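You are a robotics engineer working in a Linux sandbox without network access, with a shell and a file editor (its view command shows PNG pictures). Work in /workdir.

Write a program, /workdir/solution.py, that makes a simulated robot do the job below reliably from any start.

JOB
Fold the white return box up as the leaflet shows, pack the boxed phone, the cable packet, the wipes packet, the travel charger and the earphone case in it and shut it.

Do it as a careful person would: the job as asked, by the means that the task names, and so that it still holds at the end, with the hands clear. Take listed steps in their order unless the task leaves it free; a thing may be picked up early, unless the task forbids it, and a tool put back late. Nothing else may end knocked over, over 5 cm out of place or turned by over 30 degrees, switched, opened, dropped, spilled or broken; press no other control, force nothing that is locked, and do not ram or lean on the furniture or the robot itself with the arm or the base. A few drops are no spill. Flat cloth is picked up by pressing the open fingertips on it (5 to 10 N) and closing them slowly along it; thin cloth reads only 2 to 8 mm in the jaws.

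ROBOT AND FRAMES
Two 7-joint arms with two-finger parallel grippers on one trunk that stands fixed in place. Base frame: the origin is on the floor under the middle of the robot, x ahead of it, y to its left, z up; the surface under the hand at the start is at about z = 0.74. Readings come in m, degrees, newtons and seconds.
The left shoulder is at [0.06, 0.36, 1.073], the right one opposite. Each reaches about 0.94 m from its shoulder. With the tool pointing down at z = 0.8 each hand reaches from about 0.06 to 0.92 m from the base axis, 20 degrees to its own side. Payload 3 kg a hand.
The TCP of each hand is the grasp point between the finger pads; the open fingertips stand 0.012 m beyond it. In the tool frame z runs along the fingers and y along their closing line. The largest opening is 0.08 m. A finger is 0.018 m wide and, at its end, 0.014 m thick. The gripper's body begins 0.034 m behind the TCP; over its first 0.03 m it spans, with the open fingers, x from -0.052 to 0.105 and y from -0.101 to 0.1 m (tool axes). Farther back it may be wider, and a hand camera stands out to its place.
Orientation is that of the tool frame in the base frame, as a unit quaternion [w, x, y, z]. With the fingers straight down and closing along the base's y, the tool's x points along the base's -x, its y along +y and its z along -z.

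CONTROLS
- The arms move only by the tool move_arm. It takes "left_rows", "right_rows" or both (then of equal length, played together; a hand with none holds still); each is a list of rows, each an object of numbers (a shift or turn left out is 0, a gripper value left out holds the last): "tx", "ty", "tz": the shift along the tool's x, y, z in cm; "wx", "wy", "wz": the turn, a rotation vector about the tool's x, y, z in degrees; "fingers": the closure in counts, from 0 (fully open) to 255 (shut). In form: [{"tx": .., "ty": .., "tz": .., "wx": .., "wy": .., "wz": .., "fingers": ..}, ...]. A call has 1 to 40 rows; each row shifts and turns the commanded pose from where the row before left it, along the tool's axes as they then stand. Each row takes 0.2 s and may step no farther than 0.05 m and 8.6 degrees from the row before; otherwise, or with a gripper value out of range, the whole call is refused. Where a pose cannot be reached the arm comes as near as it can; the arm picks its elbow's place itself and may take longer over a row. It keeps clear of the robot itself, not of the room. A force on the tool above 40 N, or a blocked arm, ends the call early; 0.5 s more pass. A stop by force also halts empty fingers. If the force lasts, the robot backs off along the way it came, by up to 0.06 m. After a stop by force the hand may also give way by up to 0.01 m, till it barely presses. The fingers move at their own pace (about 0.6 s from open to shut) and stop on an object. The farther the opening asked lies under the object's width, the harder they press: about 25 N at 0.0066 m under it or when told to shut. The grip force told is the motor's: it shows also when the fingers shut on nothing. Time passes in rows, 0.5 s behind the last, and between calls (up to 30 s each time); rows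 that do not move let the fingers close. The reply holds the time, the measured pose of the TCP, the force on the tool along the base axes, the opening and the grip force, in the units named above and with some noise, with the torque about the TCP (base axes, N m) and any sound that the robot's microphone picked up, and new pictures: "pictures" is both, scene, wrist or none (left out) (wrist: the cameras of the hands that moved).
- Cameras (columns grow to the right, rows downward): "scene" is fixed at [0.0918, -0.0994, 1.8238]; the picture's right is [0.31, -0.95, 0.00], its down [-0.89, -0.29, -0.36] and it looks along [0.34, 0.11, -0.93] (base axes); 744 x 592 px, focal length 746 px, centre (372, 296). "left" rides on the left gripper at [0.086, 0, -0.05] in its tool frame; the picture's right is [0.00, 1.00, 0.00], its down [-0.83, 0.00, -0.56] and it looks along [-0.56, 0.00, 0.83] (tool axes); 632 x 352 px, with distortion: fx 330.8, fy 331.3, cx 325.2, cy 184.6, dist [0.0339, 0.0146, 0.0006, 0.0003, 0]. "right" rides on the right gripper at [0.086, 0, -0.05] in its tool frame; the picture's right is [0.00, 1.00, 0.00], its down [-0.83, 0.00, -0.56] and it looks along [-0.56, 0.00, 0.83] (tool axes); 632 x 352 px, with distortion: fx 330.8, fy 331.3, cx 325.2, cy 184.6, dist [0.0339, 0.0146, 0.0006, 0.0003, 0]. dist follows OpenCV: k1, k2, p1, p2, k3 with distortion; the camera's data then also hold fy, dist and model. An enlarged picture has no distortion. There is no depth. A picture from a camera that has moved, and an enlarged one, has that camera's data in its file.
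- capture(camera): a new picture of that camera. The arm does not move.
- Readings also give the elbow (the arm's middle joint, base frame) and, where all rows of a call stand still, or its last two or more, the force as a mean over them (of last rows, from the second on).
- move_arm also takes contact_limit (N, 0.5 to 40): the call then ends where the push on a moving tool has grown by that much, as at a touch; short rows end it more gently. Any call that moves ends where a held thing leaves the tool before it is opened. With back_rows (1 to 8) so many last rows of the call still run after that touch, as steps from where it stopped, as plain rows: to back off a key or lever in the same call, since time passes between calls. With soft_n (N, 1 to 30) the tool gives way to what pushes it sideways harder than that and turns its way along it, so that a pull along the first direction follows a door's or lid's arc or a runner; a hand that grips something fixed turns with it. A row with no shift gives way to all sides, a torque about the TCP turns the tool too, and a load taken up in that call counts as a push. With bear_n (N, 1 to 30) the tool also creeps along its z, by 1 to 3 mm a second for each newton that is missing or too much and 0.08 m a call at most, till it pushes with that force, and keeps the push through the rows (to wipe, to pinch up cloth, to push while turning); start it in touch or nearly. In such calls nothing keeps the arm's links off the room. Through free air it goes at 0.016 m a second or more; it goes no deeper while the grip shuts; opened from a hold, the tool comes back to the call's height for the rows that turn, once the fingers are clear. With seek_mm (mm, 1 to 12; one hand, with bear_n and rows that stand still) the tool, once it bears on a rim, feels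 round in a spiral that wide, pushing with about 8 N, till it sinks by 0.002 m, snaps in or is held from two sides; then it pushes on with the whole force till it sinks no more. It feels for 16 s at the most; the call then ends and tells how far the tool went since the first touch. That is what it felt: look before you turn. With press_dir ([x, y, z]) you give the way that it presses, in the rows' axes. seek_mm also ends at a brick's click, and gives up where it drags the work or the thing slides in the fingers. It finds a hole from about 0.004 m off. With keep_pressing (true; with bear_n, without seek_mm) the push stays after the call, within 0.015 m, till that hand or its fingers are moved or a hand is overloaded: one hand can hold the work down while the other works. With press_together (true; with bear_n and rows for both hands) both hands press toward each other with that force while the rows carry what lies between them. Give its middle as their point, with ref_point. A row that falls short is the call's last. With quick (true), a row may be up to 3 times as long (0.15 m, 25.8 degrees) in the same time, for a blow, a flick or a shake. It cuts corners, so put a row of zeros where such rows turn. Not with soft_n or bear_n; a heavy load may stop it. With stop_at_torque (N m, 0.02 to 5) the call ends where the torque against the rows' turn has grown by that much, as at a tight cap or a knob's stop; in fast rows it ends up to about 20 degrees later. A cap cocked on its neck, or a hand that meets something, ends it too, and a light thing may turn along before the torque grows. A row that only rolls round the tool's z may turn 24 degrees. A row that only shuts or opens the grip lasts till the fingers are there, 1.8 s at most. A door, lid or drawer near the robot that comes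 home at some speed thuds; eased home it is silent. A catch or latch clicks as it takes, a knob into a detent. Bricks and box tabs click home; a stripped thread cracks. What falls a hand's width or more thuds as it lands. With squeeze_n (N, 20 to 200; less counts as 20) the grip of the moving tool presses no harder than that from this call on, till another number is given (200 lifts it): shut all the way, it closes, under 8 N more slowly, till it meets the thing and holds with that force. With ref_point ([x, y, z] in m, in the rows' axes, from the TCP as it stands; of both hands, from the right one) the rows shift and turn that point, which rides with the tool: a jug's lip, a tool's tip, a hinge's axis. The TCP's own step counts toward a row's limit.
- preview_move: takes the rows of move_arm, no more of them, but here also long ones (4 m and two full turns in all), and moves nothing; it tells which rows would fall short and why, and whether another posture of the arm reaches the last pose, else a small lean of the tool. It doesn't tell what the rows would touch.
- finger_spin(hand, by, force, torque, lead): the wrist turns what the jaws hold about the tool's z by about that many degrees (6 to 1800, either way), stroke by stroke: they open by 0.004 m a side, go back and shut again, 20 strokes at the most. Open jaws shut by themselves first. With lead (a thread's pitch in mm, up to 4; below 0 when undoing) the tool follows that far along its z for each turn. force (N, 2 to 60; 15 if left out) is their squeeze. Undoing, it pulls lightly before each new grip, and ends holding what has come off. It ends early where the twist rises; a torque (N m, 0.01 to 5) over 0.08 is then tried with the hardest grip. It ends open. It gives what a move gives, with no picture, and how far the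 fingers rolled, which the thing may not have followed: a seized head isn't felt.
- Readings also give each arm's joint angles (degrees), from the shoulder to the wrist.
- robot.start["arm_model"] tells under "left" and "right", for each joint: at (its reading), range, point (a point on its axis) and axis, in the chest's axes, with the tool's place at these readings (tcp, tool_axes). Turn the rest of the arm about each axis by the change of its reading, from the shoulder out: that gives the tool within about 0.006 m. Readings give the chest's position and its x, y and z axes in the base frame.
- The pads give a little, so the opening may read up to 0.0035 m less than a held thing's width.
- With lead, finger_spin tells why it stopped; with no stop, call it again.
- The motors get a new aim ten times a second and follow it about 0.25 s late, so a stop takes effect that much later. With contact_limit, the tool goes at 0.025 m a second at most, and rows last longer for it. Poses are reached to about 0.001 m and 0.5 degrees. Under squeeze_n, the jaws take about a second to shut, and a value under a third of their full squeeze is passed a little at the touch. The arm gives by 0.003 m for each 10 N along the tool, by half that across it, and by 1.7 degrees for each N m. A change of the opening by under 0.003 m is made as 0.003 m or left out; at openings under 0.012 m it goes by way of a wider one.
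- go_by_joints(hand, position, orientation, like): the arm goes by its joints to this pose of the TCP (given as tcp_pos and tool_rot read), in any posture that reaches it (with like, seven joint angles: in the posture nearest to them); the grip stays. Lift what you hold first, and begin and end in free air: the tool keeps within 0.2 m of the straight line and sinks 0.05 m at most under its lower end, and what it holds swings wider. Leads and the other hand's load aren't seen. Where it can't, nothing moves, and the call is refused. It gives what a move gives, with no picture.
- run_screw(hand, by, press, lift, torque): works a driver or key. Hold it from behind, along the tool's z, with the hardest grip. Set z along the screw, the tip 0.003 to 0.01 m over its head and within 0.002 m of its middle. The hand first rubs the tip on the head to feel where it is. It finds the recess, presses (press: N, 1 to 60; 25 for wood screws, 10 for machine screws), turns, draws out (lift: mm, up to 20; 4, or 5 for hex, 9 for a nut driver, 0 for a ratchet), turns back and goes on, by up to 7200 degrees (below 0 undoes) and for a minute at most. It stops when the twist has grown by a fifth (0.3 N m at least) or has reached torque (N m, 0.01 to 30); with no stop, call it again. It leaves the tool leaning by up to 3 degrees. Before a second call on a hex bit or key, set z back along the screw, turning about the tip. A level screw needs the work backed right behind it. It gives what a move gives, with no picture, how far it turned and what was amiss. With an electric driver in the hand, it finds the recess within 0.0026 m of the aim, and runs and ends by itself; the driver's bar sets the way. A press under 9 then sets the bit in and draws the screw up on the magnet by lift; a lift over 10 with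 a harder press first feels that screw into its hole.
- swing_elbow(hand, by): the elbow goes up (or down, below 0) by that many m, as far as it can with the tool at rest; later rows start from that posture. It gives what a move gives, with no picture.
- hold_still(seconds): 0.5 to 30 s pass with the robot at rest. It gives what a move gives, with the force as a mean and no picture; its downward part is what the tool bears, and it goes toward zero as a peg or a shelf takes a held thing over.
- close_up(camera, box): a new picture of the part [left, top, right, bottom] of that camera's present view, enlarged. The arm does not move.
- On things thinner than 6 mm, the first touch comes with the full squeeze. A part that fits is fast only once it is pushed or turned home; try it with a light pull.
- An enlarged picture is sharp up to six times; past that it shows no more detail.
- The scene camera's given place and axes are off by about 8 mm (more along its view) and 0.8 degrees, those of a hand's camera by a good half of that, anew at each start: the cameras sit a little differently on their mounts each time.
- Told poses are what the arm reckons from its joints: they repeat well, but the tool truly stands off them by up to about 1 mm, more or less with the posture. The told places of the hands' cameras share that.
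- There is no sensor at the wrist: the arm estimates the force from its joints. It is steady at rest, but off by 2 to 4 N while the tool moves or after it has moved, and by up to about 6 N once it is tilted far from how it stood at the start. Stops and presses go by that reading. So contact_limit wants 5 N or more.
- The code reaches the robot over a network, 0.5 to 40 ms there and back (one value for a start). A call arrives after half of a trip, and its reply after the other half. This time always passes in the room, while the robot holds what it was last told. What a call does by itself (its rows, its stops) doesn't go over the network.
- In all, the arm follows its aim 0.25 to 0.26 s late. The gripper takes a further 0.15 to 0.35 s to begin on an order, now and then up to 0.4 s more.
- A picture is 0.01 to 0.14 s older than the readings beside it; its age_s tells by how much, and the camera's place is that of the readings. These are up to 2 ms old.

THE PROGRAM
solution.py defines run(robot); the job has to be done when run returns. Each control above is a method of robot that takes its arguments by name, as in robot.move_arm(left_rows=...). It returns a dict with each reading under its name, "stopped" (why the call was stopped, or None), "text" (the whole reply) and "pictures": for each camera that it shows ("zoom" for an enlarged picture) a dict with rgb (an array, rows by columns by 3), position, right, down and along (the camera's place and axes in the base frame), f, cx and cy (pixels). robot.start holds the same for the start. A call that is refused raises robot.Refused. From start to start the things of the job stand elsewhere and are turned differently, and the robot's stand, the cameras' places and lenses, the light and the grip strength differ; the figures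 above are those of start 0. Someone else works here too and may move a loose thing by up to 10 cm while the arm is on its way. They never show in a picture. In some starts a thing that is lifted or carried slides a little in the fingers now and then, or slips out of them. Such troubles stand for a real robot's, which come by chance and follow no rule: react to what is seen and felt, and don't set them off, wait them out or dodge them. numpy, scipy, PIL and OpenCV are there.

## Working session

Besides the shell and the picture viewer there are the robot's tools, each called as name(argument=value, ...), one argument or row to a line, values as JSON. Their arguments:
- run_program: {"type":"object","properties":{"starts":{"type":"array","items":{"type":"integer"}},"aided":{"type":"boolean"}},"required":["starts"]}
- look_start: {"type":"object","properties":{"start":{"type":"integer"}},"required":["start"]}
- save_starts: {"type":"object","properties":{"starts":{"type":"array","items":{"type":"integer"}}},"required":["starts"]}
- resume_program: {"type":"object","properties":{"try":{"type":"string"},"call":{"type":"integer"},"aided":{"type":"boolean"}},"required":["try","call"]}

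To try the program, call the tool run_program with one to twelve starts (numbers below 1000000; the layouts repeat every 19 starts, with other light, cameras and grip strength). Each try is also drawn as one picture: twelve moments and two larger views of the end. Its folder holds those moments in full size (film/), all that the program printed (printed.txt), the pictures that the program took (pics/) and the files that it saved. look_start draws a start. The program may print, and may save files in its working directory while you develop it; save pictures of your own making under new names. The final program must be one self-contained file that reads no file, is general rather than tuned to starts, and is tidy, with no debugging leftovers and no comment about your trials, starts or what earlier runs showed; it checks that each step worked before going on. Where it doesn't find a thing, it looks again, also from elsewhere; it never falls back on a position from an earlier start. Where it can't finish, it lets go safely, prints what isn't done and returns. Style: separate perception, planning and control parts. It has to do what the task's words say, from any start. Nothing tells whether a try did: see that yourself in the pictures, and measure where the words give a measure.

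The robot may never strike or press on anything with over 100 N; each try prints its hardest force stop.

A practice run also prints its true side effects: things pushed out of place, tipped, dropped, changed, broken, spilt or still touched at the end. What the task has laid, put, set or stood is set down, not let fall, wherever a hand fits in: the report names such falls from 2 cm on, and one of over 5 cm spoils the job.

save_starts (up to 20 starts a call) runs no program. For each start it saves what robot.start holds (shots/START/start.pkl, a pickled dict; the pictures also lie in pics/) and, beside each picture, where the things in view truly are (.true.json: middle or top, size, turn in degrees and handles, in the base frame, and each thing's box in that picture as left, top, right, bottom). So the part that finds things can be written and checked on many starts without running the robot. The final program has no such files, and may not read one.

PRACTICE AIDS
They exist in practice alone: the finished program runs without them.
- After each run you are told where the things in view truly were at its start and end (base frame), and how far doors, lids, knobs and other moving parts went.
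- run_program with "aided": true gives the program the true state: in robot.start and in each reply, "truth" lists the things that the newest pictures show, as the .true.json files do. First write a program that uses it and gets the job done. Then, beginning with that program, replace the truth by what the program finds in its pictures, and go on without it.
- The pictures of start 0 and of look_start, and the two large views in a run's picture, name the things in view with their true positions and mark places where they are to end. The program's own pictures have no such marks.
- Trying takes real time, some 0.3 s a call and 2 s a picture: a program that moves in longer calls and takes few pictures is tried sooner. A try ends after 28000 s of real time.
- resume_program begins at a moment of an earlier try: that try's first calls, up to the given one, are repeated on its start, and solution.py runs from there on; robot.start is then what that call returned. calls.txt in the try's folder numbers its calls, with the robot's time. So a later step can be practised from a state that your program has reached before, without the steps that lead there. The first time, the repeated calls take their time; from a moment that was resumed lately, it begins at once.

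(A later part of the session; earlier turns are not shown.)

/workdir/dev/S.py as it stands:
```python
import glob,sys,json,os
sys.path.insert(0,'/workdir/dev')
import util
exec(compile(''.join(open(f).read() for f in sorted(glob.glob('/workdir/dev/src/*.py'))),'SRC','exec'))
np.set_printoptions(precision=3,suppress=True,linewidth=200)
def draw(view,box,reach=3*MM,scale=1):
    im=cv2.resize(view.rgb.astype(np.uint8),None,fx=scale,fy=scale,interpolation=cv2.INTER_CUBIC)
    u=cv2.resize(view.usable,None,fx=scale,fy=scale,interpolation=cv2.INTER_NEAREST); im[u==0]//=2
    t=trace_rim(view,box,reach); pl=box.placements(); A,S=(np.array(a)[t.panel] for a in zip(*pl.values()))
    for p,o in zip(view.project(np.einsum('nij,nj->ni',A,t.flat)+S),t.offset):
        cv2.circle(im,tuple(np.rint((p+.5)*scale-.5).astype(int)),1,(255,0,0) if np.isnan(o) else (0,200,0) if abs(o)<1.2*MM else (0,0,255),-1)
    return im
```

```bash
cd /workdir/dev/src; cat 7_fold.py
```

```text
# ======================================================================================
# Control: folding and shutting the box
# ======================================================================================

CREASE_TIME = 6  # seconds that a fold is kept over-bent, so that it springs back less
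LOCKED = {'front': 90, 'top': 87, 'inner': 93, ('side', 1): 89, ('side', -1): 89}


class Folder(Worker):
    """The steps of the leaflet."""

    def fold_until(self, name, angle, spot, action, expected):
        """Work on a panel, with the box held down at a spot, until it rests at this angle or beyond."""
        def attempt():
            hand = self.hold(spot)
            if not done():
                self.expected = expected
                action(hand)
                self.watch(hand)
                self.look(hand)

        def done():
            return self.box.fold(name) >= angle

        self.insist('folding the %s' % (name if isinstance(name, str) else name[0]), attempt, done, 5)

    def lift(self, name, edge, spot, angle=9):
        """Raise a flat panel off the table by pressing a finger's pad against its edge."""
        def pad_end(hand):
            pose = self.here(hand)
            point = pose.position + pose.axes @ vec(0, np.sign(pose.axes[:, 1] @ edge.out) * OPEN / 2, TIP)
            return (point - edge.hinge) @ edge.out - edge.width, point[2]

        def action(hand):
            way_in = [edge.pad(edge.width + 7 * MM, z * MM) for z in (50, 20, 8, 3, 0, -1.5)]
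            self.approach(hand, way_in + edge.lift(0, 0, 0, 52))
            self.go(hand, way_in[:2])
            self.go(hand, way_in[2:])
            table, before, depth = pad_end(hand)[1], self.felt(hand) @ edge.out, 2.5 * MM
            self.go(hand, [edge.pad(edge.width + d * MM, table - z * MM) for d, z in ((3, 1), (1, 1.5), (-1, 2))]
                    + [edge.pad(edge.width - depth, table - 2.5 * MM)])
            for _ in range(4):
                slack, force = pad_end(hand)[0], self.felt(hand) @ edge.out - before
                squeeze = slack + depth
                more = (18 - force) / np.clip(force / max(squeeze, 0.5 * MM), 1800, 7000)
                if force > 11:
                    break
                depth += min(more, 3 * MM)
                self.go(hand, [edge.pad(edge.width - depth, table - 2.5 * MM)])
            arc = edge.lift(np.clip(slack, -5 * MM, 4 * MM), np.clip(squeeze + more, 2 * MM, 11 * MM), table, 52)
            self.go(hand, arc + [edge.pad(edge.width + 7 * MM, edge.width / 2 + 0.03, 0)])

        self.fold_until(name, angle, spot, action, {name: 20})

    def bend(self, name, edge, spot, top, angle):
        """Push a raised panel over to `top` from outside, so that it springs back to `angle` or beyond."""
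        def action(hand):
            start = np.clip(self.box.fold(name), 8, 70) + 2
            first = edge.bend(start).shifted(edge.out * 7 * MM)
            arc = [edge.bend(a) for a in np.linspace(start, top, 12)]
            self.approach(hand, [first] + arc)
            self.go(hand, [first])
            self.go(hand, arc)
            self.arms.wait(CREASE_TIME)
            self.go(hand, [edge.bend(a) for a in np.linspace(top, 55, 5)] + [edge.bend(55).shifted(UP * 0.04)])
            self.box = self.box.folded({ear: -15 for ear in family(name) - {name}})

        self.fold_until(name, angle, spot, action, {name: angle + 4})

    def fold_sides(self):
        sides = int(self.near[0]), -int(self.near[0])
        for k in sides:
            self.lift(('side', k), side_edge(k, -0.065), ON_FLOOR)
        for k in sides[::-1]:
            self.bend(('side', k), side_edge(k, 0.02), ON_LID, 160, 84)

    def fold_ears(self, end, spot):
        def action(hand):
            cramped = self.box.frame.to_base(k * 0.1 * X)[0] < 0.45
            way_in, pinch, way_out = ear_paths(k, end, np.clip(self.box.fold(name) - 15, -15, 50), cramped)
            self.approach(hand, way_in)
            self.go(hand, way_in[:2])
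            self.go(hand, way_in[2:], step=0.01)
            self.go(hand, [pinch])
            self.arms.wait(CREASE_TIME)
            self.go(hand, way_in[-1:])
            self.go(hand, way_out)

        for k in int(self.near[0]), -int(self.near[0]):
            name = 'ear', k, end
            self.fold_until(name, 80, spot, action, {name: 90})

    def raise_front_wall(self):
        def action(hand):
            way_in, carry, way_back = front_paths(self.near)
            self.approach(hand, way_in + carry)
            self.go(hand, [way_in[0].shifted(UP * 0.02)])
            self.go(hand, way_in)
            self.go(hand, [STILL.opened(0)], squeeze_n=30)
            self.go(hand, carry)
            self.arms.wait(3)
            self.go(hand, way_back + [STILL.opened(0.05)])
            self.box = self.box.folded({'top': 5})

        self.lift('inner', inner_edge(self.near), ON_REAR_FLOOR)
        self.fold_until('front', 30, ON_REAR_FLOOR, action, {'front': 45, 'inner': 28})

    def lock_front_wall(self):
        """Roll the inner wall over the ears, pinch the two walls together and press until the tabs click home."""
        def action(hand):
            path, clicks = roll_path(self.near), self.arms.clicks
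            self.approach(hand, path)
            self.go(hand, path[:2])
            self.go(hand, path[2:], squeeze_n=35)
            self.arms.wait(3)
            self.go(hand, [STILL.opened(0.015)] + [STILL] * 3)
            self.go(hand, [Pose(vec(0, -0.079, 0.022), None, 0.0075)] + [STILL] * 6)
            aim = vec(0, -0.079, 0.016)
            for rock in (0, 0, 0, 0, 0, 0, -1, 1, -2, 2):
                self.go(hand, [Pose(aim + Y * rock * MM)], step=2 * MM)
                self.arms.wait(1)
                if self.arms.clicks >= clicks + 2:
                    break
                force = self.felt(hand)
                aim = aim + vec(force[0] / 6000, 0, -np.clip((35 - np.linalg.norm(force)) / 3000, 0, 3 * MM))
            self.go(hand, [STILL.opened(0.04), STILL, STILL])
            if self.arms.clicks >= clicks + 2:
                self.box, self.expected = self.box.folded(LOCKED), {}

        self.fold_until('front', LOCKED['front'], ON_LID, action, {'front': 55, 'inner': 90})

    def raise_lid(self):
        """Stand the back wall and the lid up, with the flap's raised edge as the handle."""
        def action(hand):
            path = stand_path(self.box, 92)
            self.approach(hand, path)
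            self.go(hand, path)
            self.arms.wait(1)
            self.go(hand, path[:-6:-1] + [path[-5].shifted(Y * 0.12)])

        self.lift('flap', flap_edge(self.near), ON_LID_ROOT, 15)
        self.fold_until('back', 12, ON_WALL_LEANING, action, {'back': 21, 'lid': 10})

    def fold_lid_rims(self):
        for k in int(self.near[0]), -int(self.near[0]):
            self.lift(('wing', k), wing_edge(k, 0.226), ON_LID_ROOT)
            self.bend(('wing', k), wing_edge(k, 0.253), ON_LID_ROOT, 152, 81)
        self.bend('flap', flap_edge(Y), ON_LID_ROOT, 108, 54)

    def crease_lid(self):
        def action(hand):
            path = stand_path(self.box, 90) + crease_path((90, lid) for lid in np.linspace(5, 45, 7))
            self.approach(hand, path)
            self.go(hand, path)
            self.arms.wait(3)
            self.go(hand, crease_path([(90, 35), (90, 25), (75, 22), (60, 22), (45, 20), (30, 20)]))
            self.go(hand, [self.here(hand).shifted(vec(0, 0.04, 0.04))])

        self.fold_until('lid', 14, ON_WALL_LEANING, action, {'back': 36, 'lid': 20})

    def tuck_lid(self):
        """Lower the lid with one hand while the other bends the flap in behind the front wall."""
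        front, hand, near = self.front_hand, self.hold(ON_WALL_LEANING), self.near
        back = min(30, self.box.fold('back'))
        swing = [on_lid(near, b, 15 + b / 6, 0.135, 35) for b in np.linspace(back, 90, 8)]
        swing += [on_lid(near, 90, *values) for values in ((36, 0.12, 36), (41, 0.1, 40), (45, 0.085, 45))]
        first = on_lid(near, back, 20, 0.135, 35).shifted(vec(0, 0.015, 0))
        self.approach(hand, [first] + swing + [caliper(near, lid) for lid in (50, 93)])
        self.go(hand, [first.shifted(UP * 0.04), first])
        self.expected = {'back': 90, 'lid': 90}
        self.go(hand, swing)
        self.held = None
        self.go(front, [self.here(front).shifted(by * MM) for by in (UP * 3, vec(0, -30, 8))]
                + [Pose(vec(0, -0.14, 0.11), None, 0.06)])
        self.go(hand, [caliper(near, 50).shifted(Y * 4 * MM), caliper(near, 56)], step=0.01)
        self.go(front, [on_flap(56, 55).shifted(vec(0, -0.02, 0.012)), on_flap(56, 55)])
        folds = [(56, flap) for flap in (60, 70, 80, 90, 98, 105, 105)]
        folds += [(58, 107), (60, 108), (63, 108), (66, 108), (66, 108), (69, 108), (72, 107), (75, 106), (75, 106)]
        away = [on_flap(75, 106).shifted(by * MM) for by in (vec(0, -4, 0), vec(0, -38, 10))]
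        self.arms.move({front: self.in_base([on_flap(*pair) for pair in folds] + away),
                        hand: self.in_base([caliper(near, lid) for lid in [*(pair[0] for pair in folds), 77, 79]])})
        self.go(hand, [caliper(near, lid) for lid in (85, 90, 93)], step=3 * MM)
        self.arms.wait(CREASE_TIME)
        self.go(hand, [caliper(near, 93).shifted(vec(0, 3, 5) * MM)])
        self.box = self.box.folded({'flap': 90})
        self.go(hand, [self.here(hand).at_height(0.15)])
        self.watch(front)
        self.look(front)

    def shut(self):
        self.crease_lid()
        self.insist('shutting the lid', self.tuck_lid, lambda: self.box.fold('back') + self.box.fold('lid') > 173)
```

```bash
cd /workdir/dev/src; cat 8_job.py
```

```text
# ======================================================================================
# Control: moving the things and the blank, and the job as a whole
# ======================================================================================

Transfer = namedtuple('Transfer', 'grip target floor')
HOVER = 0.085


class Job(Folder):

    # ---- finding everything ----

    def survey(self):
        self.arms.move({hand: [self.arms.aims[hand].at_height(1.2).opened(OPEN)] for hand in HANDS})
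        views = []
        for number in (1, 0, 2, 3):
            self.arms.move({hand: [outlook(hand, number)] for hand in HANDS})
            views += [self.eyes.view(hand) for hand in HANDS]
            if number != 1:
                self.eyes.learn_colours(views)
                self.box = self.eyes.find_blank(views[-4:])
                if self.box:
                    self.room = find_room(views)
                    self.planner, self.eyes.table_edge = Planner(self.room), self.room.near
                    return
        raise Failed('the flat box is not in sight')

    def calibrate(self):
        """Look at the flat blank from several sides, to learn how the cameras sit on the hands."""
        views = []
        for hand, y, own in ((self.front_hand, -0.1, -Y), (self.lid_hand, 0.2, Y)):
            for shift, z, camera in ((0.1 * self.near, 0.16, self.near), (0.05 * own, 0.12, own), (0 * own, 0.2, own),
                                     (0.08 * self.near, 0.2, -self.near)):
                pose = Pose(vec(0, y, z) + shift, tool(camera), OPEN).to_base(self.box.frame)
                if self.planner.room_for(hand, [pose], self.arms.posture(OTHER[hand])) >= 0:
                    self.travel(hand, [pose])
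                    views.append(self.eyes.view(hand))
            self.retire(hand)
            views.append(self.eyes.view(hand))
        box = self.eyes.calibrate(views, self.box)
        if not box:
            self.survey()
            raise Failed('the pictures of the flat box do not agree')
        self.box = box

    def search(self, names):
        """Look for these things all over the table and in the box."""
        def allowed(place):
            return self.room.inset(place) > -0.02 and self.room.leaflet_gap(place) > 0

        found = {name: [] for name in names}
        for number in range(len(OUTLOOKS)):
            for hand in HANDS:
                self.retire(hand, number)
            for view in [self.eyes.view(hand) for hand in HANDS]:
                for name in names:
                    found[name] += [s for s in [sight_thing(view, name, allowed)] if s and s.whole > 0.55]
            if all(any(s.whole > 0.9 for s in sightings) for sightings in found.values()):
                break
        for name, sightings in found.items():
            if not sightings:
                raise Failed('the %s is not in sight' % name)
            self.things[name] = min(sightings, key=lambda s: s.misfit + 0.01 * (1 - s.whole)).frame

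    # ---- moving a thing ----

    def has_room(self, hand, poses, least=0.0):
        return self.planner.room_for(hand, poses) >= least

    def carry_way(self, name, transfer, least):
        """The poses that carry a thing to above its target with the `least` margin for the arm, or None."""
        grip, source, obstacles = transfer.grip, self.things[name], self.obstacles(name)
        start, end = grip.at(source, self.floor_under(source)), grip.at(transfer.target, transfer.floor)
        if self.has_room(grip.hand, [start], least) and self.has_room(grip.hand, [end], least):
            for path in carry_ways(self.room, self.box, grip, THINGS[name], start, end, obstacles):
                if self.has_room(grip.hand, [start.shifted(UP * HOVER), start, *path, end], least):
                    return path
        return None

    def free_grips(self, name, spans, offset=0.0, leans=(0,)):
        """The grips that leave the fingers room round the thing, those of the nearer hand first."""
        frame, obstacles = self.things[name], self.obstacles(name)
        for hand in sorted(HANDS, key=lambda hand: -SIDE[hand] * frame.y)[:1 if abs(frame.y) > 0.3 else 2]:
            for grip in grips(name, frame, hand, spans, offset, leans):
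                if min(grip.at(frame, self.floor_under(frame) + z).gap(obstacles) for z in (0, 0.03, 0.06)) > MM:
                    yield grip

    def into_box(self, name):
        """Transfers that put a thing in its slot."""
        slot = SLOTS[name]
        x, y, yaw = slot_frame(name, self.box.frame)
        return [Transfer(grip, Frame(x, y, yaw + 180 * (k < 0)), BOARD)
                for k in (1, -1) for grip in self.free_grips(name, [slot.span], k * slot.offset)]

    def onto_table(self, name, zones):
        """Transfers that put a thing on a free place outside these zones."""
        def handy(place):
            hand = 'left' if place.y > 0 else 'right'
            return any(self.has_room(hand, [grip.at(place)]) for grip in grips(name, place, hand, [SLOTS[name].span]))

        frame = self.things[name]
        zones = zones + [THINGS[other].footprint(place) for other, place in self.things.items() if other != name]
        places = list(itertools.islice(filter(handy, parking_places(self.room, name, frame, zones)), 8))
        choices = [grip for grip in self.free_grips(name, (1, 0), leans=(0, 15, 30))
                   if self.has_room(grip.hand, [grip.at(frame, self.floor_under(frame))], TIGHT / 2)]
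        return [Transfer(grip, place, 0.0) for grip in choices for place in places]

    def move_thing(self, name, transfers):
        """Go for a thing and, unless it has been moved, make the first workable transfer; tell whether there is one."""
        options = ((transfer, self.carry_way(name, transfer, least)) for least in (0, TIGHT / 2) for transfer in transfers)
        transfer, path = next((option for option in options if option[1]), (None, None))
        if not transfer:
            return False
        grip, source = transfer.grip, self.things[name]
        start = grip.at(source, self.floor_under(source))
        self.retire(OTHER[grip.hand])
        self.travel(grip.hand, [start.shifted(UP * HOVER), start, *path, grip.at(transfer.target, transfer.floor)])
        self.arms.move({grip.hand: [start.shifted(UP * HOVER)]})
        self.sight(grip.hand, name)
        if (np.linalg.norm(self.things[name].origin - source.origin) < 0.015
                and abs(wrap(self.things[name].yaw - source.yaw)) < 10):
            self.take(name, grip)
            self.put(name, transfer, path)
        return True

    def sight(self, hand, name):
        """Find a thing anew from where the hand is, or else from afar."""
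        frame = self.things[name]
        seen = sight_thing(self.eyes.view(hand), name, lambda place: np.linalg.norm(place - frame.origin) < 0.16,
                           self.floor_under(frame))
        if seen:
            self.things[name] = seen.frame._replace(yaw=frame.yaw + wrap(seen.frame.yaw - frame.yaw, 180))
        else:
            self.search([name])

    def take(self, name, grip):
        hand, frame = grip.hand, self.things[name]
        pose = grip.at(frame, self.floor_under(frame))
        self.arms.move({hand: [pose.shifted(UP * 0.045), pose.shifted(UP * 0.022)]})
        self.arms.move({hand: [pose]}, contact_limit=8)
        self.arms.move({hand: [STILL.opened(0)]}, squeeze_n=35)
        self.arms.wait(0.5)
        if not self.holds(grip):
            raise Failed('the fingers did not close on the %s' % name)

    def holds(self, grip):
        return -6 * MM < self.arms.pose(grip.hand).opening - grip.width < 3 * MM

    def put(self, name, transfer, path):
        """Carry the held thing along a path and set it down; if that fails, set it back where it was."""
        grip, hand = transfer.grip, transfer.grip.hand
        start, target = self.arms.aims[hand], transfer.target
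        try:
            self.arms.move({hand: [start.at_height(path[0].position[2]), *path[1:]]})
            if transfer.floor:
                found = locate_box([self.eyes.view(eye) for eye in HANDS], self.box)
                if not found:
                    raise Failed('the box is not in sight')
                self.box = found
                x, y, yaw = slot_frame(name, self.box.frame)
                target = Frame(x, y, target.yaw + wrap(yaw - target.yaw, 180))
            self.set_down(name, grip, target)
        except Failed:
            if self.holds(grip):
                self.arms.move({hand: carry_path([self.arms.aims[hand], start], grip, THINGS[name], self.obstacles(name))})
                self.set_down(name, grip, self.things[name])
            raise
        self.arms.move({hand: [self.arms.aims[hand].shifted(UP * HOVER), STILL.opened(OPEN)]})
        self.sight(hand, name)

    def set_down(self, name, grip, place):
        hand, end = grip.hand, grip.at(place, self.floor_under(place)).opened(None)
        self.arms.move({hand: [end.at_height(self.arms.aims[hand].position[2])]})
        self.arms.attempt({hand: [end.shifted(-UP * MM)]}, contact_limit=8)
        if not self.holds(grip) or self.arms.pose(hand).position[2] > end.position[2] + 0.03:
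            raise Failed('the %s did not come down' % name)
        self.arms.move({hand: [STILL.opened(grip.width + 6 * MM), STILL]})
        self.things[name] = place

    def park(self, name, zones):
        """Put a thing aside, outside these zones; or first its neighbour, if that leaves the fingers no room."""
        def gap(other):
            return polygon_gap(THINGS[name].footprint(self.things[name]), THINGS[other].footprint(self.things[other]))

        neighbours = [other for other in self.things if other != name and other not in self.packed and gap(other) < 0.04]
        if not any(self.move_thing(one, self.onto_table(one, zones)) for one in [name, *sorted(neighbours, key=gap)]):
            raise Failed('there is no way to move the %s' % name)

    def pack(self, name):
        def action():
            if not self.move_thing(name, self.into_box(name)):
                self.park(name, [self.box.frame.to_base(BLANK)])

        def done():
            x, y, _ = self.box.frame.from_base(THINGS[name].footprint(self.things[name])).T
            return np.abs(x).max() < 0.0935 and y.min() > -0.0685 and y.max() < 0.078

        self.release()
        self.insist('packing the %s' % name, action, done, 8)
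        self.packed.append(name)

    # ---- moving the blank ----

    def make_room(self):
        """Put aside the things that lie where the blank has to go or the fingers have to work."""
        def in_the_way():
            frames = frames_between(self.box.frame, work_frame(self.room, self.box.frame), 6)
            zones = [frame.to_base(BLANK) for frame in frames]
            for name, frame in self.things.items():
                corners = THINGS[name].footprint(frame)
                if polygon_gap(corners, zones[-1]) < 0.035 or min(polygon_gap(corners, z) for z in zones) < 0.012:
                    return name, zones
            return None

        self.insist('making room', lambda: self.park(*in_the_way()), lambda: not in_the_way(), 12)

    def cage_choice(self, frames):
        """The corners and the ways for the cameras that leave the arms most room all along these frames."""
        hands, best = (self.front_hand, self.lid_hand), (TIGHT, None)
        pushing = 1 if frames[0].from_base(frames[-1].to_base(0.281 * Y))[0] > 0 else -1
        for k, *cameras in itertools.product((pushing, -pushing), (-Y, self.near), (Y, self.near)):
            poses = cage(k, cameras, 6 * MM)
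            margin = min(self.planner.room_for(hand, [pose.to_base(frame) for frame in frames])
                         for hand, pose in zip(hands, poses))
            best = max(best, (margin, (k, cameras)), key=lambda choice: choice[0])
            if margin >= 0:
                break
        if not best[1]:
            raise Failed('the hands have no room to move the box')
        return best[1]

    def shift_blank(self):
        """Slide the flat blank to the work place between two fingers that stand in opposite corners."""
        self.make_room()
        hands, target = (self.front_hand, self.lid_hand), work_frame(self.room, self.box.frame)
        frames = frames_between(self.box.frame, target, 4)
        k, cameras = self.cage_choice(frames)
        for hand in hands:
            self.retire(hand)
        for hand, pose in zip(hands, cage(k, cameras, 6 * MM)):
            self.travel(hand, [pose.shifted(UP * 0.12).opened(OPEN).to_base(frames[0])] + [pose.to_base(f) for f in frames])
        self.box = locate_box([self.eyes.view(hand) for hand in hands], self.box) or self.box
        if np.linalg.norm(self.box.frame.origin - frames[0].origin) > 0.015:
            raise Failed('the box has been moved')

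        def slide(gap, height, frames, step):
            self.arms.move({hand: [pose.shifted(UP * height).to_base(frame) for frame in frames]
                            for hand, pose in zip(hands, cage(k, cameras, gap))}, step)

        for gap, height, step in ((6, 60, 15), (6, 5, 15), (6, 0, 1.5), (0, 0, 2)):
            slide(gap * MM, height * MM, [self.box.frame], step * MM)
        reach = np.abs(target.to_base(BLANK) - self.box.frame.to_base(BLANK)).max()
        slide(0, 0, frames_between(self.box.frame, target, 3 + int(reach / 0.008)), 0.01)
        self.box = self.box.moved(target)
        slide(4 * MM, 0, [target], 0.01)
        slide(4 * MM, 0.1, [target], 0.04)
        self.inspect()

    def place_blank(self):
        def done():
            target = work_frame(self.room, self.box.frame)
            return np.abs(target.to_base(BLANK) - self.box.frame.to_base(BLANK)).max() < 0.015

        self.insist('moving the flat box', self.shift_blank, done)
        self.make_room()

    # ---- the job ----

    def steps(self):
        return [('find the box', self.survey),
                ('set up the cameras', lambda: self.insist('setting up the cameras', self.calibrate)),
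                ('find the things', lambda: self.search(THINGS)),
                ('lay the flat box between the hands', self.place_blank),
                ('fold the sides up', self.fold_sides),
                ('fold the front ears in', lambda: self.fold_ears(-1, ON_LID)),
                ('raise the front wall', self.raise_front_wall),
                ('roll the front wall over and lock it', self.lock_front_wall),
                ('fold the back ears in', lambda: self.fold_ears(1, ON_WALL)),
                ('raise the back wall and the lid', self.raise_lid),
                ("fold the lid's wings and flap", self.fold_lid_rims),
                *(('pack the ' + name, lambda name=name: self.pack(name)) for name in THINGS),
                ('shut the box', self.shut)]

    def withdraw(self):
        if self.planner:
            self.let_go()
            for hand in HANDS:
                self.retire(hand)


def run(robot):
    job = Job(robot)
    steps = job.steps()
    try:
        while steps:
            steps[0][1]()
            steps.pop(0)
        print('The box is folded, packed and shut.')
    except Failed as failure:
        print('Stopped: %s. Not done: %s.' % (failure, '; '.join(name for name, _ in steps)))
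    try:
        job.withdraw()
    except Failed as failure:
        print('The hands could not be taken away: %s.' % failure)
```

```bash
cd /workdir/dev; cat all.sh; cat fake.py; cat harness.py; cat build.py | head -60
```

```text
#!/bin/bash
export OMP_NUM_THREADS=1 OPENBLAS_NUM_THREADS=1; cd /workdir/dev
python3 fake.py 0 2 3 4 5 6 7 8 9 > /tmp/fa.txt 2>&1 & python3 fake.py 1 10 11 12 13 14 15 16 17 18 > /tmp/fb.txt 2>&1; wait
cat /tmp/fa.txt /tmp/fb.txt | sed 's/np.float64//g; s/array//g; s/  */ /g' | grep -v " park " | cut -c1-150
#!/usr/bin/env python3
"""kinematic dry run of src/*: fake.py START..."""
import sys,pickle,traceback,time
from S import *
import S as G
def caller(name):
    f=sys._getframe()
    while f:
        if f.f_code.co_name==name: return f.f_locals
        f=f.f_back
def where():
    return '>'.join(f'{f.name}' for f in traceback.extract_stack() if f.filename=='SRC' and f.name not in('go','run','move','attempt','call','<lambda>','insist','fold_until'))
def room_of(st):
    f=f'/workdir/shots/room_{st%19}.pkl'
    if os.path.exists(f): r=pickle.load(open(f,'rb')); return Room(*r[:3],Frame(*r[3]))
    V=[View(util.load(f'/workdir/shots/{st}/pics/000_{c}.png'),c,None if c=='scene' else .08) for c in('scene','left','right')]
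    for v in V: v.balance(table_colour([v]))
    if st==1: return Room(.33,-.68,.454,Frame(.8,-.05,0))
    r=real_find_room(V[:1]); g=ground_grid(r.near+.03,r.near+.55,-.95,0,.004); px=V[0].project(g)
    b=cv2.morphologyEx((V[0].at(V[0].brown*V[0].usable,px)).astype(np.uint8),cv2.MORPH_OPEN,np.ones((5,5),np.uint8))
    n,l,stt,_=cv2.connectedComponentsWithStats(b); b=(b>0)&(stt[l,4]>300); ys=g[0,:,1]
    return r._replace(right=min(-.57,np.percentile(ys[b[b.any(1)].argmax(1)],6)))
real_find_room=find_room; RP=Planner.posture_for; RT=Planner.trip
class Fake:
    class Refused(Exception): pass
    def __init__(s,st):
        S0=pickle.load(open(f'/workdir/shots/{st}/start.pkl','rb')); s.T=util.truth(st); s.room=room_of(st); s.st=st
        s.P={h:Posture(h,S0[h+'_joint angles']) for h in HANDS}
        s.cmd={h:Pose(vec(*S0[h+'_tcp_pos']),np.diag([-1.,1,-1]),.08) for h in HANDS}; s.t=0; s.n=0; s.pics=0; s.start=s.reply(); s.said=set(); s.job=None
    def reply(s):
        r={'t':s.t,'stopped':None,'text':'','pictures':{h:None for h in HANDS}}
        for h in HANDS:
            p=s.cmd[h]; pos=p.position.copy(); pos[2]+=max(0,TABLE_Z-p.tip_corners()[:,2].min())
            r.update({h+'_tcp_pos':pos,h+'_tool_rot':np.roll(Rotation.from_matrix(p.axes).as_quat(),1),h+'_ft_force':[0,0,0],h+'_gripper_width':p.opening,h+'_joint angles':s.P[h].joints})
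        return r
    def check(s,bad,hands):
        def note(k,v,lim):
            if v<lim: bad[k]=min(bad.get(k,9),round(float(v),3))
        B={h:s.P[h].balls() for h in HANDS}
        g=np.linalg.norm(B['left'][:,None]-B['right'],axis=2)-BALL_RADII[:,None]-BALL_RADII; both=np.outer(BALL_LINKS==6,BALL_LINKS==6)
        note('hands',g[both].min(),.008); note('arms',g[~both].min(),.02)
        for h in hands:
            note(h+' play',s.P[h].play(),4); note(h+' wall',(B[h][:,1]-BALL_RADII).min()-s.room.right,.002); note(h+' leaflet',(s.room.leaflet_gap(B[h])-BALL_RADII).min(),0)
            note(h+' table',(B[h][:,2]-BALL_RADII).min()-TABLE_Z,.004)
            j=s.job
            if j and j.things:
                me=(caller('move_thing') or {}).get('name')
                for n,f in j.things.items():
                    if n!=me: note(h+' '+n,s.cmd[h].gap(THINGS[n].points(f)+UP*j.floor_under(f)),.002)
                w=s.w
                if 'travel' in w or 'move_thing' in w: 
                    g=s.cmd[h].gap(s.pts)
                    if g<-.001 and 'rise' not in w: p=min(s.pts,key=lambda p:s.cmd[h].gap(p[None])); bad[h+' box']=(round(g*1000,1),(j.box.frame.from_base(p)*1000).round(),((p-s.cmd[h].position)@s.cmd[h].axes*1000).round())
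    def move_arm(s,left_rows=None,right_rows=None,**k):
        s.w=where(); s.pts=s.job.box.points() if s.job.box else None; s.n+=1; bad={}; rows={h:v for h,v in(('left',left_rows),('right',right_rows)) if v}
        assert len(set(map(len,rows.values())))==1 and all(len(v)<=40 for v in rows.values())
        for i in range(max(map(len,rows.values()))):
            dt=.2
            for h,v in rows.items():
                r=v[i]; p=s.cmd[h]; g=lambda *k:np.array([r.get(x,0) for x in k]); t,w=g('tx','ty','tz')/100,g('wx','wy','wz')
                assert np.linalg.norm(t)<=.05 and np.linalg.norm(w)<=8.6,(t,w,where())
                o=.08*(1-r['fingers']/255) if 'fingers' in r else p.opening
                if caller('take') and o==0: o=caller('take')['grip'].width
                s.cmd[h]=Pose(p.position+p.axes@t,p.axes@from_rotvec(w),o)
                if 'contact_limit' in k: dt=max(dt,np.linalg.norm(t)/.025)
                P=s.P[h].toward(s.cmd[h])
                if P is None: bad[h+' no ik']=s.cmd[h].position.round(3)
                else: s.P[h]=P
            s.check(bad,rows); s.t+=dt
        s.t+=.5; s.say(bad); return s.reply()
    def say(s,bad):
        if bad: print('  ',s.n,where(),bad)
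        if os.environ.get('Q') and s.n in range(*eval(os.environ['Q'])): print('     ',s.n,where()[-30:],*[(s.P[h].joints.round(),np.linalg.svd(s.P[h].jacobian())[1][-1].round(3)) for h in HANDS])
    def go_by_joints(s,hand,position,orientation,like):
        s.w=where(); s.pts=s.job.box.points() if s.job.box else None; s.n+=1; bad={}; q0=s.P[hand].joints; dev=0
        for f in np.linspace(0,1,8):
            s.P[hand]=P=Posture(hand,q0+(np.array(like)-q0)*f); s.cmd[hand]=P.pose(s.cmd[hand].opening); s.check(bad,[hand])
        dev_end=np.linalg.norm(s.cmd[hand].position-position); s.cmd[hand]=Pose(np.array(position),Rotation.from_quat(np.roll(orientation,-1)).as_matrix(),s.cmd[hand].opening)
        assert dev_end<.002,dev_end
        s.t+=2; s.say(bad); return s.reply()
    def capture(s,**k): s.n+=1; s.pics+=1; return s.reply()
    def hold_still(s,seconds): s.n+=1; s.t+=seconds; return dict(s.reply(),text='click click' if seconds==1 else '')
def dry(st):
    f=Fake(st); T=f.T; B=T['white return box']
    Eyes.view=lambda s,h:s.arms.picture(h); Eyes.learn_colours=lambda s,v:None
    Eyes.find_blank=lambda s,v:Box(Frame(*B['centre'][:2],B['yaw']),{}); Eyes.calibrate=lambda s,v,b:(print('   cal views',len(v)) if len(v)<9 else 0,b)[1]
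    G.find_room=lambda v:f.room
    G.locate_box=lambda v,b,r=():b
    G.sight_thing=lambda v,n,a,h=0:Sighting(f.job.things.get(n) or Frame(*T[n]['centre'][:2],T[n]['yaw']),0,1)
    def felt(s,h):
        p=caller('press')
        if p: return vec(0,0,27 if 'before' in p else 0)
        p=caller('action')
        return p['edge'].out*(18 if 'before' in p else 0) if p and 'edge' in p else vec(0,0,0)
    Worker.felt=felt
    for n in THINGS:
        if n not in T: T[n]=[t for a in(st+19,st+38) if os.path.exists(f'/workdir/shots/{a}') for k,t in util.truth(a).items() if k==n][0] if 0 else {'centre':[.42,.3,0],'yaw':0}
    job=f.job=Job(f); t0=time.time(); print('START',st,np.round(f.room[:3],3),np.round(f.room.leaflet,2),'box',np.round(B['centre'][:2],2),B['yaw'],'work',np.round(work_frame(f.room,Frame(*B['centre'][:2],B['yaw'])),3))
    def posture_for(s,h,*a,**k):
        r=RP(s,h,*a,**k)
        if r[1]<-.004 and sys._getframe(1).f_code.co_name=='travel': print('   tight %.0f'%(r[1]*1000),h,where()[-60:])
        return r
    def trip(s,*a):
        r=RT(s,*a)
        if r[1]<-.002: print('   tight trip %.0f'%(r[1]*1000),a[0].hand,len(r[0]),where()[-60:])
        return r
    Planner.posture_for=posture_for; Planner.trip=trip
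    real=Job.put
    def put(s,name,tr,p):
        if not tr.floor: print('   park',name,tr.grip.hand,np.round(s.things[name],2),'->',np.round(tr.target,2),'lean %.0f'%np.degrees(np.arccos(-tr.grip.pose.axes[2,2])))
        real(s,name,tr,p)
    job.put=put.__get__(job)
    G.print=lambda *a:(_ for _ in()).throw(RuntimeError(*a,where()))
    try:
        for name,step in job.steps():
            t=time.time(); step()
            if time.time()-t>12: print('   slow',name,'%.0f'%(time.time()-t))
            if name.startswith(os.environ.get('UNTIL','~')): break
        job.withdraw()
    except (Failed,RuntimeError) as e: sys.stdout.write(' '.join(map(str,('   FAILED',name,e,[f.name for f in traceback.extract_tb(e.__context__.__traceback__)][1:] if e.__context__ else '')))+'\n')
    print('   end t=%.0f calls=%d pics=%d cpu=%.0f'%(f.t,f.n,f.pics,time.time()-t0),flush=True)
if __name__=='__main__':
    for a in sys.argv[1:]: dry(int(a))


# ================= development harness (not part of the final program) =================
import pickle, traceback, time, base64, zlib
_L = open('log.txt', 'w'); _C = open('moves.txt', 'w'); _S = {'n': 0, 'truth': {}, 'job': None, 't': 0, 'step': 0}
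_LOOKS, _CHECKS = [], []
_HOLDS = {k: v for k, v in globals().items() if isinstance(v, Hold)}
def _log(*a): _L.write('%d t%.0f ' % (_S['n'], _S['t']) + ' '.join(map(str, a)) + '\n'); _L.flush()
def _where(): return '>'.join(f.name for f in traceback.extract_stack() if f.name in _NAMES and f.name not in ('go', 'run', 'move', 'attempt', 'call', 'insist', 'fold_until'))
_NAMES = {n for c in (Arms, Worker, Folder, Job, Eyes) for n in vars(c)} - {'__init__'}
_PN = {('side', 1): 'right side', ('side', -1): 'left side', 'front': 'front wall', 'top': 'wall top', 'inner': 'inner wall', 'back': 'back wall', 'lid': 'lid', 'flap': 'lid flap', ('wing', 1): 'right lid wing', ('wing', -1): 'left lid wing'}
for _k, _a in ((1, 'right'), (-1, 'left')):
    for _e, _b in ((1, 'back'), (-1, 'front')): _PN['ear', _k, _e] = _a + ' ' + _b + ' ear'
def _short(n): return n if isinstance(n, str) else n[0] + ''.join('+' if k > 0 else '-' for k in n[1:])
def _true_fold(n):
    t = _S['truth'].get('white return box ' + _PN[n]); return t.get('now') if t else None
def _f(v, k=1, d=0): return '[' + ' '.join('%.*f' % (d, x * k) for x in v) + ']'
class _Proxy:
    def __init__(s, robot): s.robot, s.start, s.Refused = robot, robot.start, robot.Refused; s.take(robot.start)
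    def take(s, r):
        _S['t'] = r.get('t', _S['t'])
        for t in r.get('truth') or []: _S['truth'][t['name']] = dict(t, n=_S['n'])
    def __getattr__(s, name):
        def f(**k):
            _S['n'] += 1
            try: r = getattr(s.robot, name)(**k)
            except s.Refused as e: _log('REFUSED', name, _where(), e); raise
            s.take(r); j = _S['job']; out = []
            if name != 'capture':
                for h in HANDS:
                    if k.get(h + '_rows') or k.get('hand') == h or name == 'hold_still':
                        p, F = np.array(r[h + '_tcp_pos']), np.array(r[h + '_ft_force'])
                        if j.box: p, F = j.box.frame.from_base(p), F @ j.box.frame.axes
                        out.append('%s %s F%s w%.1f q%s' % (h[0], _f(p, 1000, 1), _f(F), r[h + '_gripper_width'] * 1000, _f(r[h + '_joint angles'])))
            heard = [l for l in r['text'].split('\n') if 'heard' in l or 'reach' in l or 'meet' in l]
            _C.write('%d t%.1f %s %s %s %s %s\n' % (_S['n'], _S['t'], name, _where(), ' | '.join(out), r['stopped'] or '', ' '.join(heard)[:200])); _C.flush()
            if r['stopped'] and 'contact_limit' not in k or heard: _log('!', _where(), r['stopped'] or '', ' '.join(heard)[:200])
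            return r
        return f
def _state(j):
    return dict(n=_S['n'], step=_S['step'], mounts=j.eyes.mounts.copy(), table=j.eyes.table.copy(), room=j.room and (*j.room[:3], tuple(j.room.leaflet)),
                box=j.box and (tuple(j.box.frame), dict(j.box.folds)), held=[k for k, v in _HOLDS.items() if v is j.held], things={k: tuple(v) for k, v in j.things.items()},
                packed=list(j.packed), aims={h: tuple(v) for h, v in j.arms.aims.items()}, expected=dict(j.expected), clicks=j.arms.clicks, truth=dict(_S['truth']))
def _restore(j, s):
    _S.update(n=s['n'], step=s['step'], truth={**s['truth'], **_S['truth']}); j.eyes.mounts.update(s['mounts']); j.eyes.table = s['table']
    if s['room']: j.room = Room(*s['room'][:3], Frame(*s['room'][3])); j.planner = Planner(j.room); j.eyes.table_edge = j.room.near
    if s['box']: j.box = Box(Frame(*s['box'][0]), s['box'][1])
    j.held = _HOLDS[s['held'][0]] if s['held'] else None; j.things = {k: Frame(*v) for k, v in s['things'].items()}; j.packed = s['packed']
    j.arms.aims = {h: Pose(*v) for h, v in s['aims'].items()}; j.expected = s.get('expected', {}); j.arms.clicks = s['clicks']
def _check(label):
    _CHECKS.append(dict(_state(_S['job']), label=label)); pickle.dump(_CHECKS, open('checks.pkl', 'wb'))
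def _wrap(owner, name):
    def deco(fn):
        real = owner[name] if isinstance(owner, dict) else getattr(owner, name)
        new = lambda *a, **k: fn(real, *a, **k)
        owner.__setitem__(name, new) if isinstance(owner, dict) else setattr(owner, name, new)
    return deco
@_wrap(Eyes, 'view')
def _(real, s, hand):
    v = real(s, hand); v.n = _S['n']; return v
def _views(vs): return [(v.n, v.camera, _S['job'].eyes.mounts[v.camera].copy(), _S['job'].eyes.table.get(v.camera), zlib.compress(v.usable.tobytes())) for v in vs]
def _dump(rec): _LOOKS.append(dict(rec, n=_S['n'], truth=dict(_S['truth']))); pickle.dump(_LOOKS, open('looks.pkl', 'wb'))
def _box_error(b):
    t = _S['truth'].get('white return box')
    a, c = b.placements()['floor']
    return '' if not t else 'err%s %.1f' % (_f(((c + a @ vec(0, 0, .0015) - t['centre']) @ b.frame.axes)[:2], 1000, 1), wrap(b.frame.yaw - t['yaw']))
@_wrap(globals(), 'locate_box')
def _(real, views, box, ranges=(), *a, **k):
    t0 = time.process_time(); b = real(views, box, ranges, *a, **k)
    _dump(dict(kind='box', views=_views(views), box=(tuple(box.frame), box.folds), ranges=ranges, args=(a, k), found=b and (tuple(b.frame), b.folds)))
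    if not b: _log('look', _where(), 'NOT FOUND'); return b
    parts = []
    for n, v in b.folds.items():
        t = _true_fold(n) if n in _PN else None
        if n in ranges or (t is not None and abs(t - v) > 4 and _S['truth']['white return box ' + _PN[n]]['n'] > _S['n'] - 2 and not (n == 'back' and b.fold('tip'))): parts.append('%s%s %.0f/%s' % ('*' * (n in ranges), _short(n), v, '?' if t is None else '%.0f' % t))
    moved = np.linalg.norm(b.frame.origin - box.frame.origin) * 1000
    if parts or moved > 2 or 'hold' not in _where(): _log('look', _where().split('>')[-2:][0] if 'hold' not in _where() else 'hold', 'moved %.0f' % moved, _box_error(b), ' '.join(parts), 'cpu %.0f' % (time.process_time() - t0))
    return b
@_wrap(globals(), 'sight_thing')
def _(real, view, name, allowed, height=0.0):
    s = real(view, name, allowed, height); t = _S['truth'].get(name); w = _where()
    if 'notice' not in w: _dump(dict(kind='thing', views=_views([view]), name=name, height=height, found=s and (tuple(s.frame), *s[1:])))
    if t:
        e = s and ((s.frame.origin - t['centre'])[:2], wrap(s.frame.yaw - t['yaw'], 180))
        if '>sight' in w or (s and s.whole > .9 and np.abs(e[0]).max() > .006):
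            _log('sight', w.split('>')[-2], name, s and 'err%s %.1f whole %.2f' % (_f(e[0], 1000, 1), e[1], s.whole), 'true in box', _f(_S['job'].box.frame.from_base(np.array(t['centre'])), 1000, 1), '%.1f' % wrap(t['yaw'] - _S['job'].box.frame.yaw, 180))
    return s
@_wrap(Worker, 'insist')
def _(real, s, what, action, *a, **k):
    def act():
        _check(what); action()
    return real(s, what, act, *a, **k)
@_wrap(Job, 'put')
def _(real, s, name, tr, *a, **k):
    _log('put', name, tr.grip.hand, _f(s.things[name], 1, 2), '->', _f(tr.target, 1, 2), 'lean %.0f' % np.degrees(np.arccos(-tr.grip.pose.axes[2, 2]))); return real(s, name, tr, *a, **k)
class _Stop(Exception): pass
_print = print
def print(*a):
    _print(*a); _log('PRINT', *a)
    if a[0].startswith('Trouble'):
        _S['troubles'] = _S.get('troubles', 0) + 1
        if _S['troubles'] > CONFIG['troubles']: raise _Stop()
@_wrap(Job, 'steps')
def _(real, j):
    _S['job'] = j; out = []
    if CONFIG['state']: _restore(j, pickle.loads(zlib.decompress(base64.b64decode(CONFIG['state']))))
    for i, (name, step) in enumerate(real(j)):
        def go(i=i, name=name, step=step):
            _S['step'] = i; _check('STEP ' + name); _log('==', name); step()
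            if i == 0: _log('room', _f(j.room[:3], 1, 3), _f(j.room.leaflet, 1, 3), 'box', _f(j.box.frame, 1, 3))
            if i == 1: _log('calibrated', _box_error(j.box), 'work', _f(work_frame(j.room, j.box.frame), 1, 3))
            if name.startswith(CONFIG['until']): _S['step'] = i + 1; _check('END'); raise _Stop()
        if i >= _S['step']: out.append((name, go))
    return out
_run = run
def run(robot):
    try: _run(_Proxy(robot))
    except _Stop: pass
    except Exception: _log(traceback.format_exc())
    _log('end cpu %.0f' % time.process_time(), ' '.join('%s %.0f' % (_short(n), _true_fold(n)) for n in _PN if _true_fold(n) is not None))
#!/usr/bin/env python3
"""build.py final | [until=NAME] [troubles=N] [resume=RUNDIR:CALL]   (build.py list RUNDIR shows checkpoints)"""
import sys,glob,pickle,zlib,base64
src=''.join(open(f).read() for f in sorted(glob.glob('/workdir/dev/src/*.py')))
a=sys.argv[1:]
def checks(r): return pickle.load(open(glob.glob(f'/workdir/runs/{r}*/checks.pkl')[0] if '_start' not in r else f'/workdir/runs/{r}/checks.pkl','rb'))
if a and a[0]=='list':
    print('; '.join('%d %s'%(c['n'],c['label']) for c in checks(a[1]))); sys.exit()
if a!=['final']:
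    o=dict(x.split('=',1) for x in a); state=None
    if 'resume' in o:
        r,n=o['resume'].split(':'); c=[c for c in checks(r) if c['n']==int(n)][-1]; print('resume',r,n,c['label'])
        state=base64.b64encode(zlib.compress(pickle.dumps(c))).decode()
    src+=open('/workdir/dev/harness.py').read()+'CONFIG = %r\n'%dict(until=o.get('until','~'),troubles=int(o.get('troubles',2)),state=state)
    if 'extra' in o: src+=open(o['extra']).read()
open('/workdir/solution.py','w').write(src); compile(src,'solution.py','exec'); print('built',len(src.splitlines()),'lines')
```

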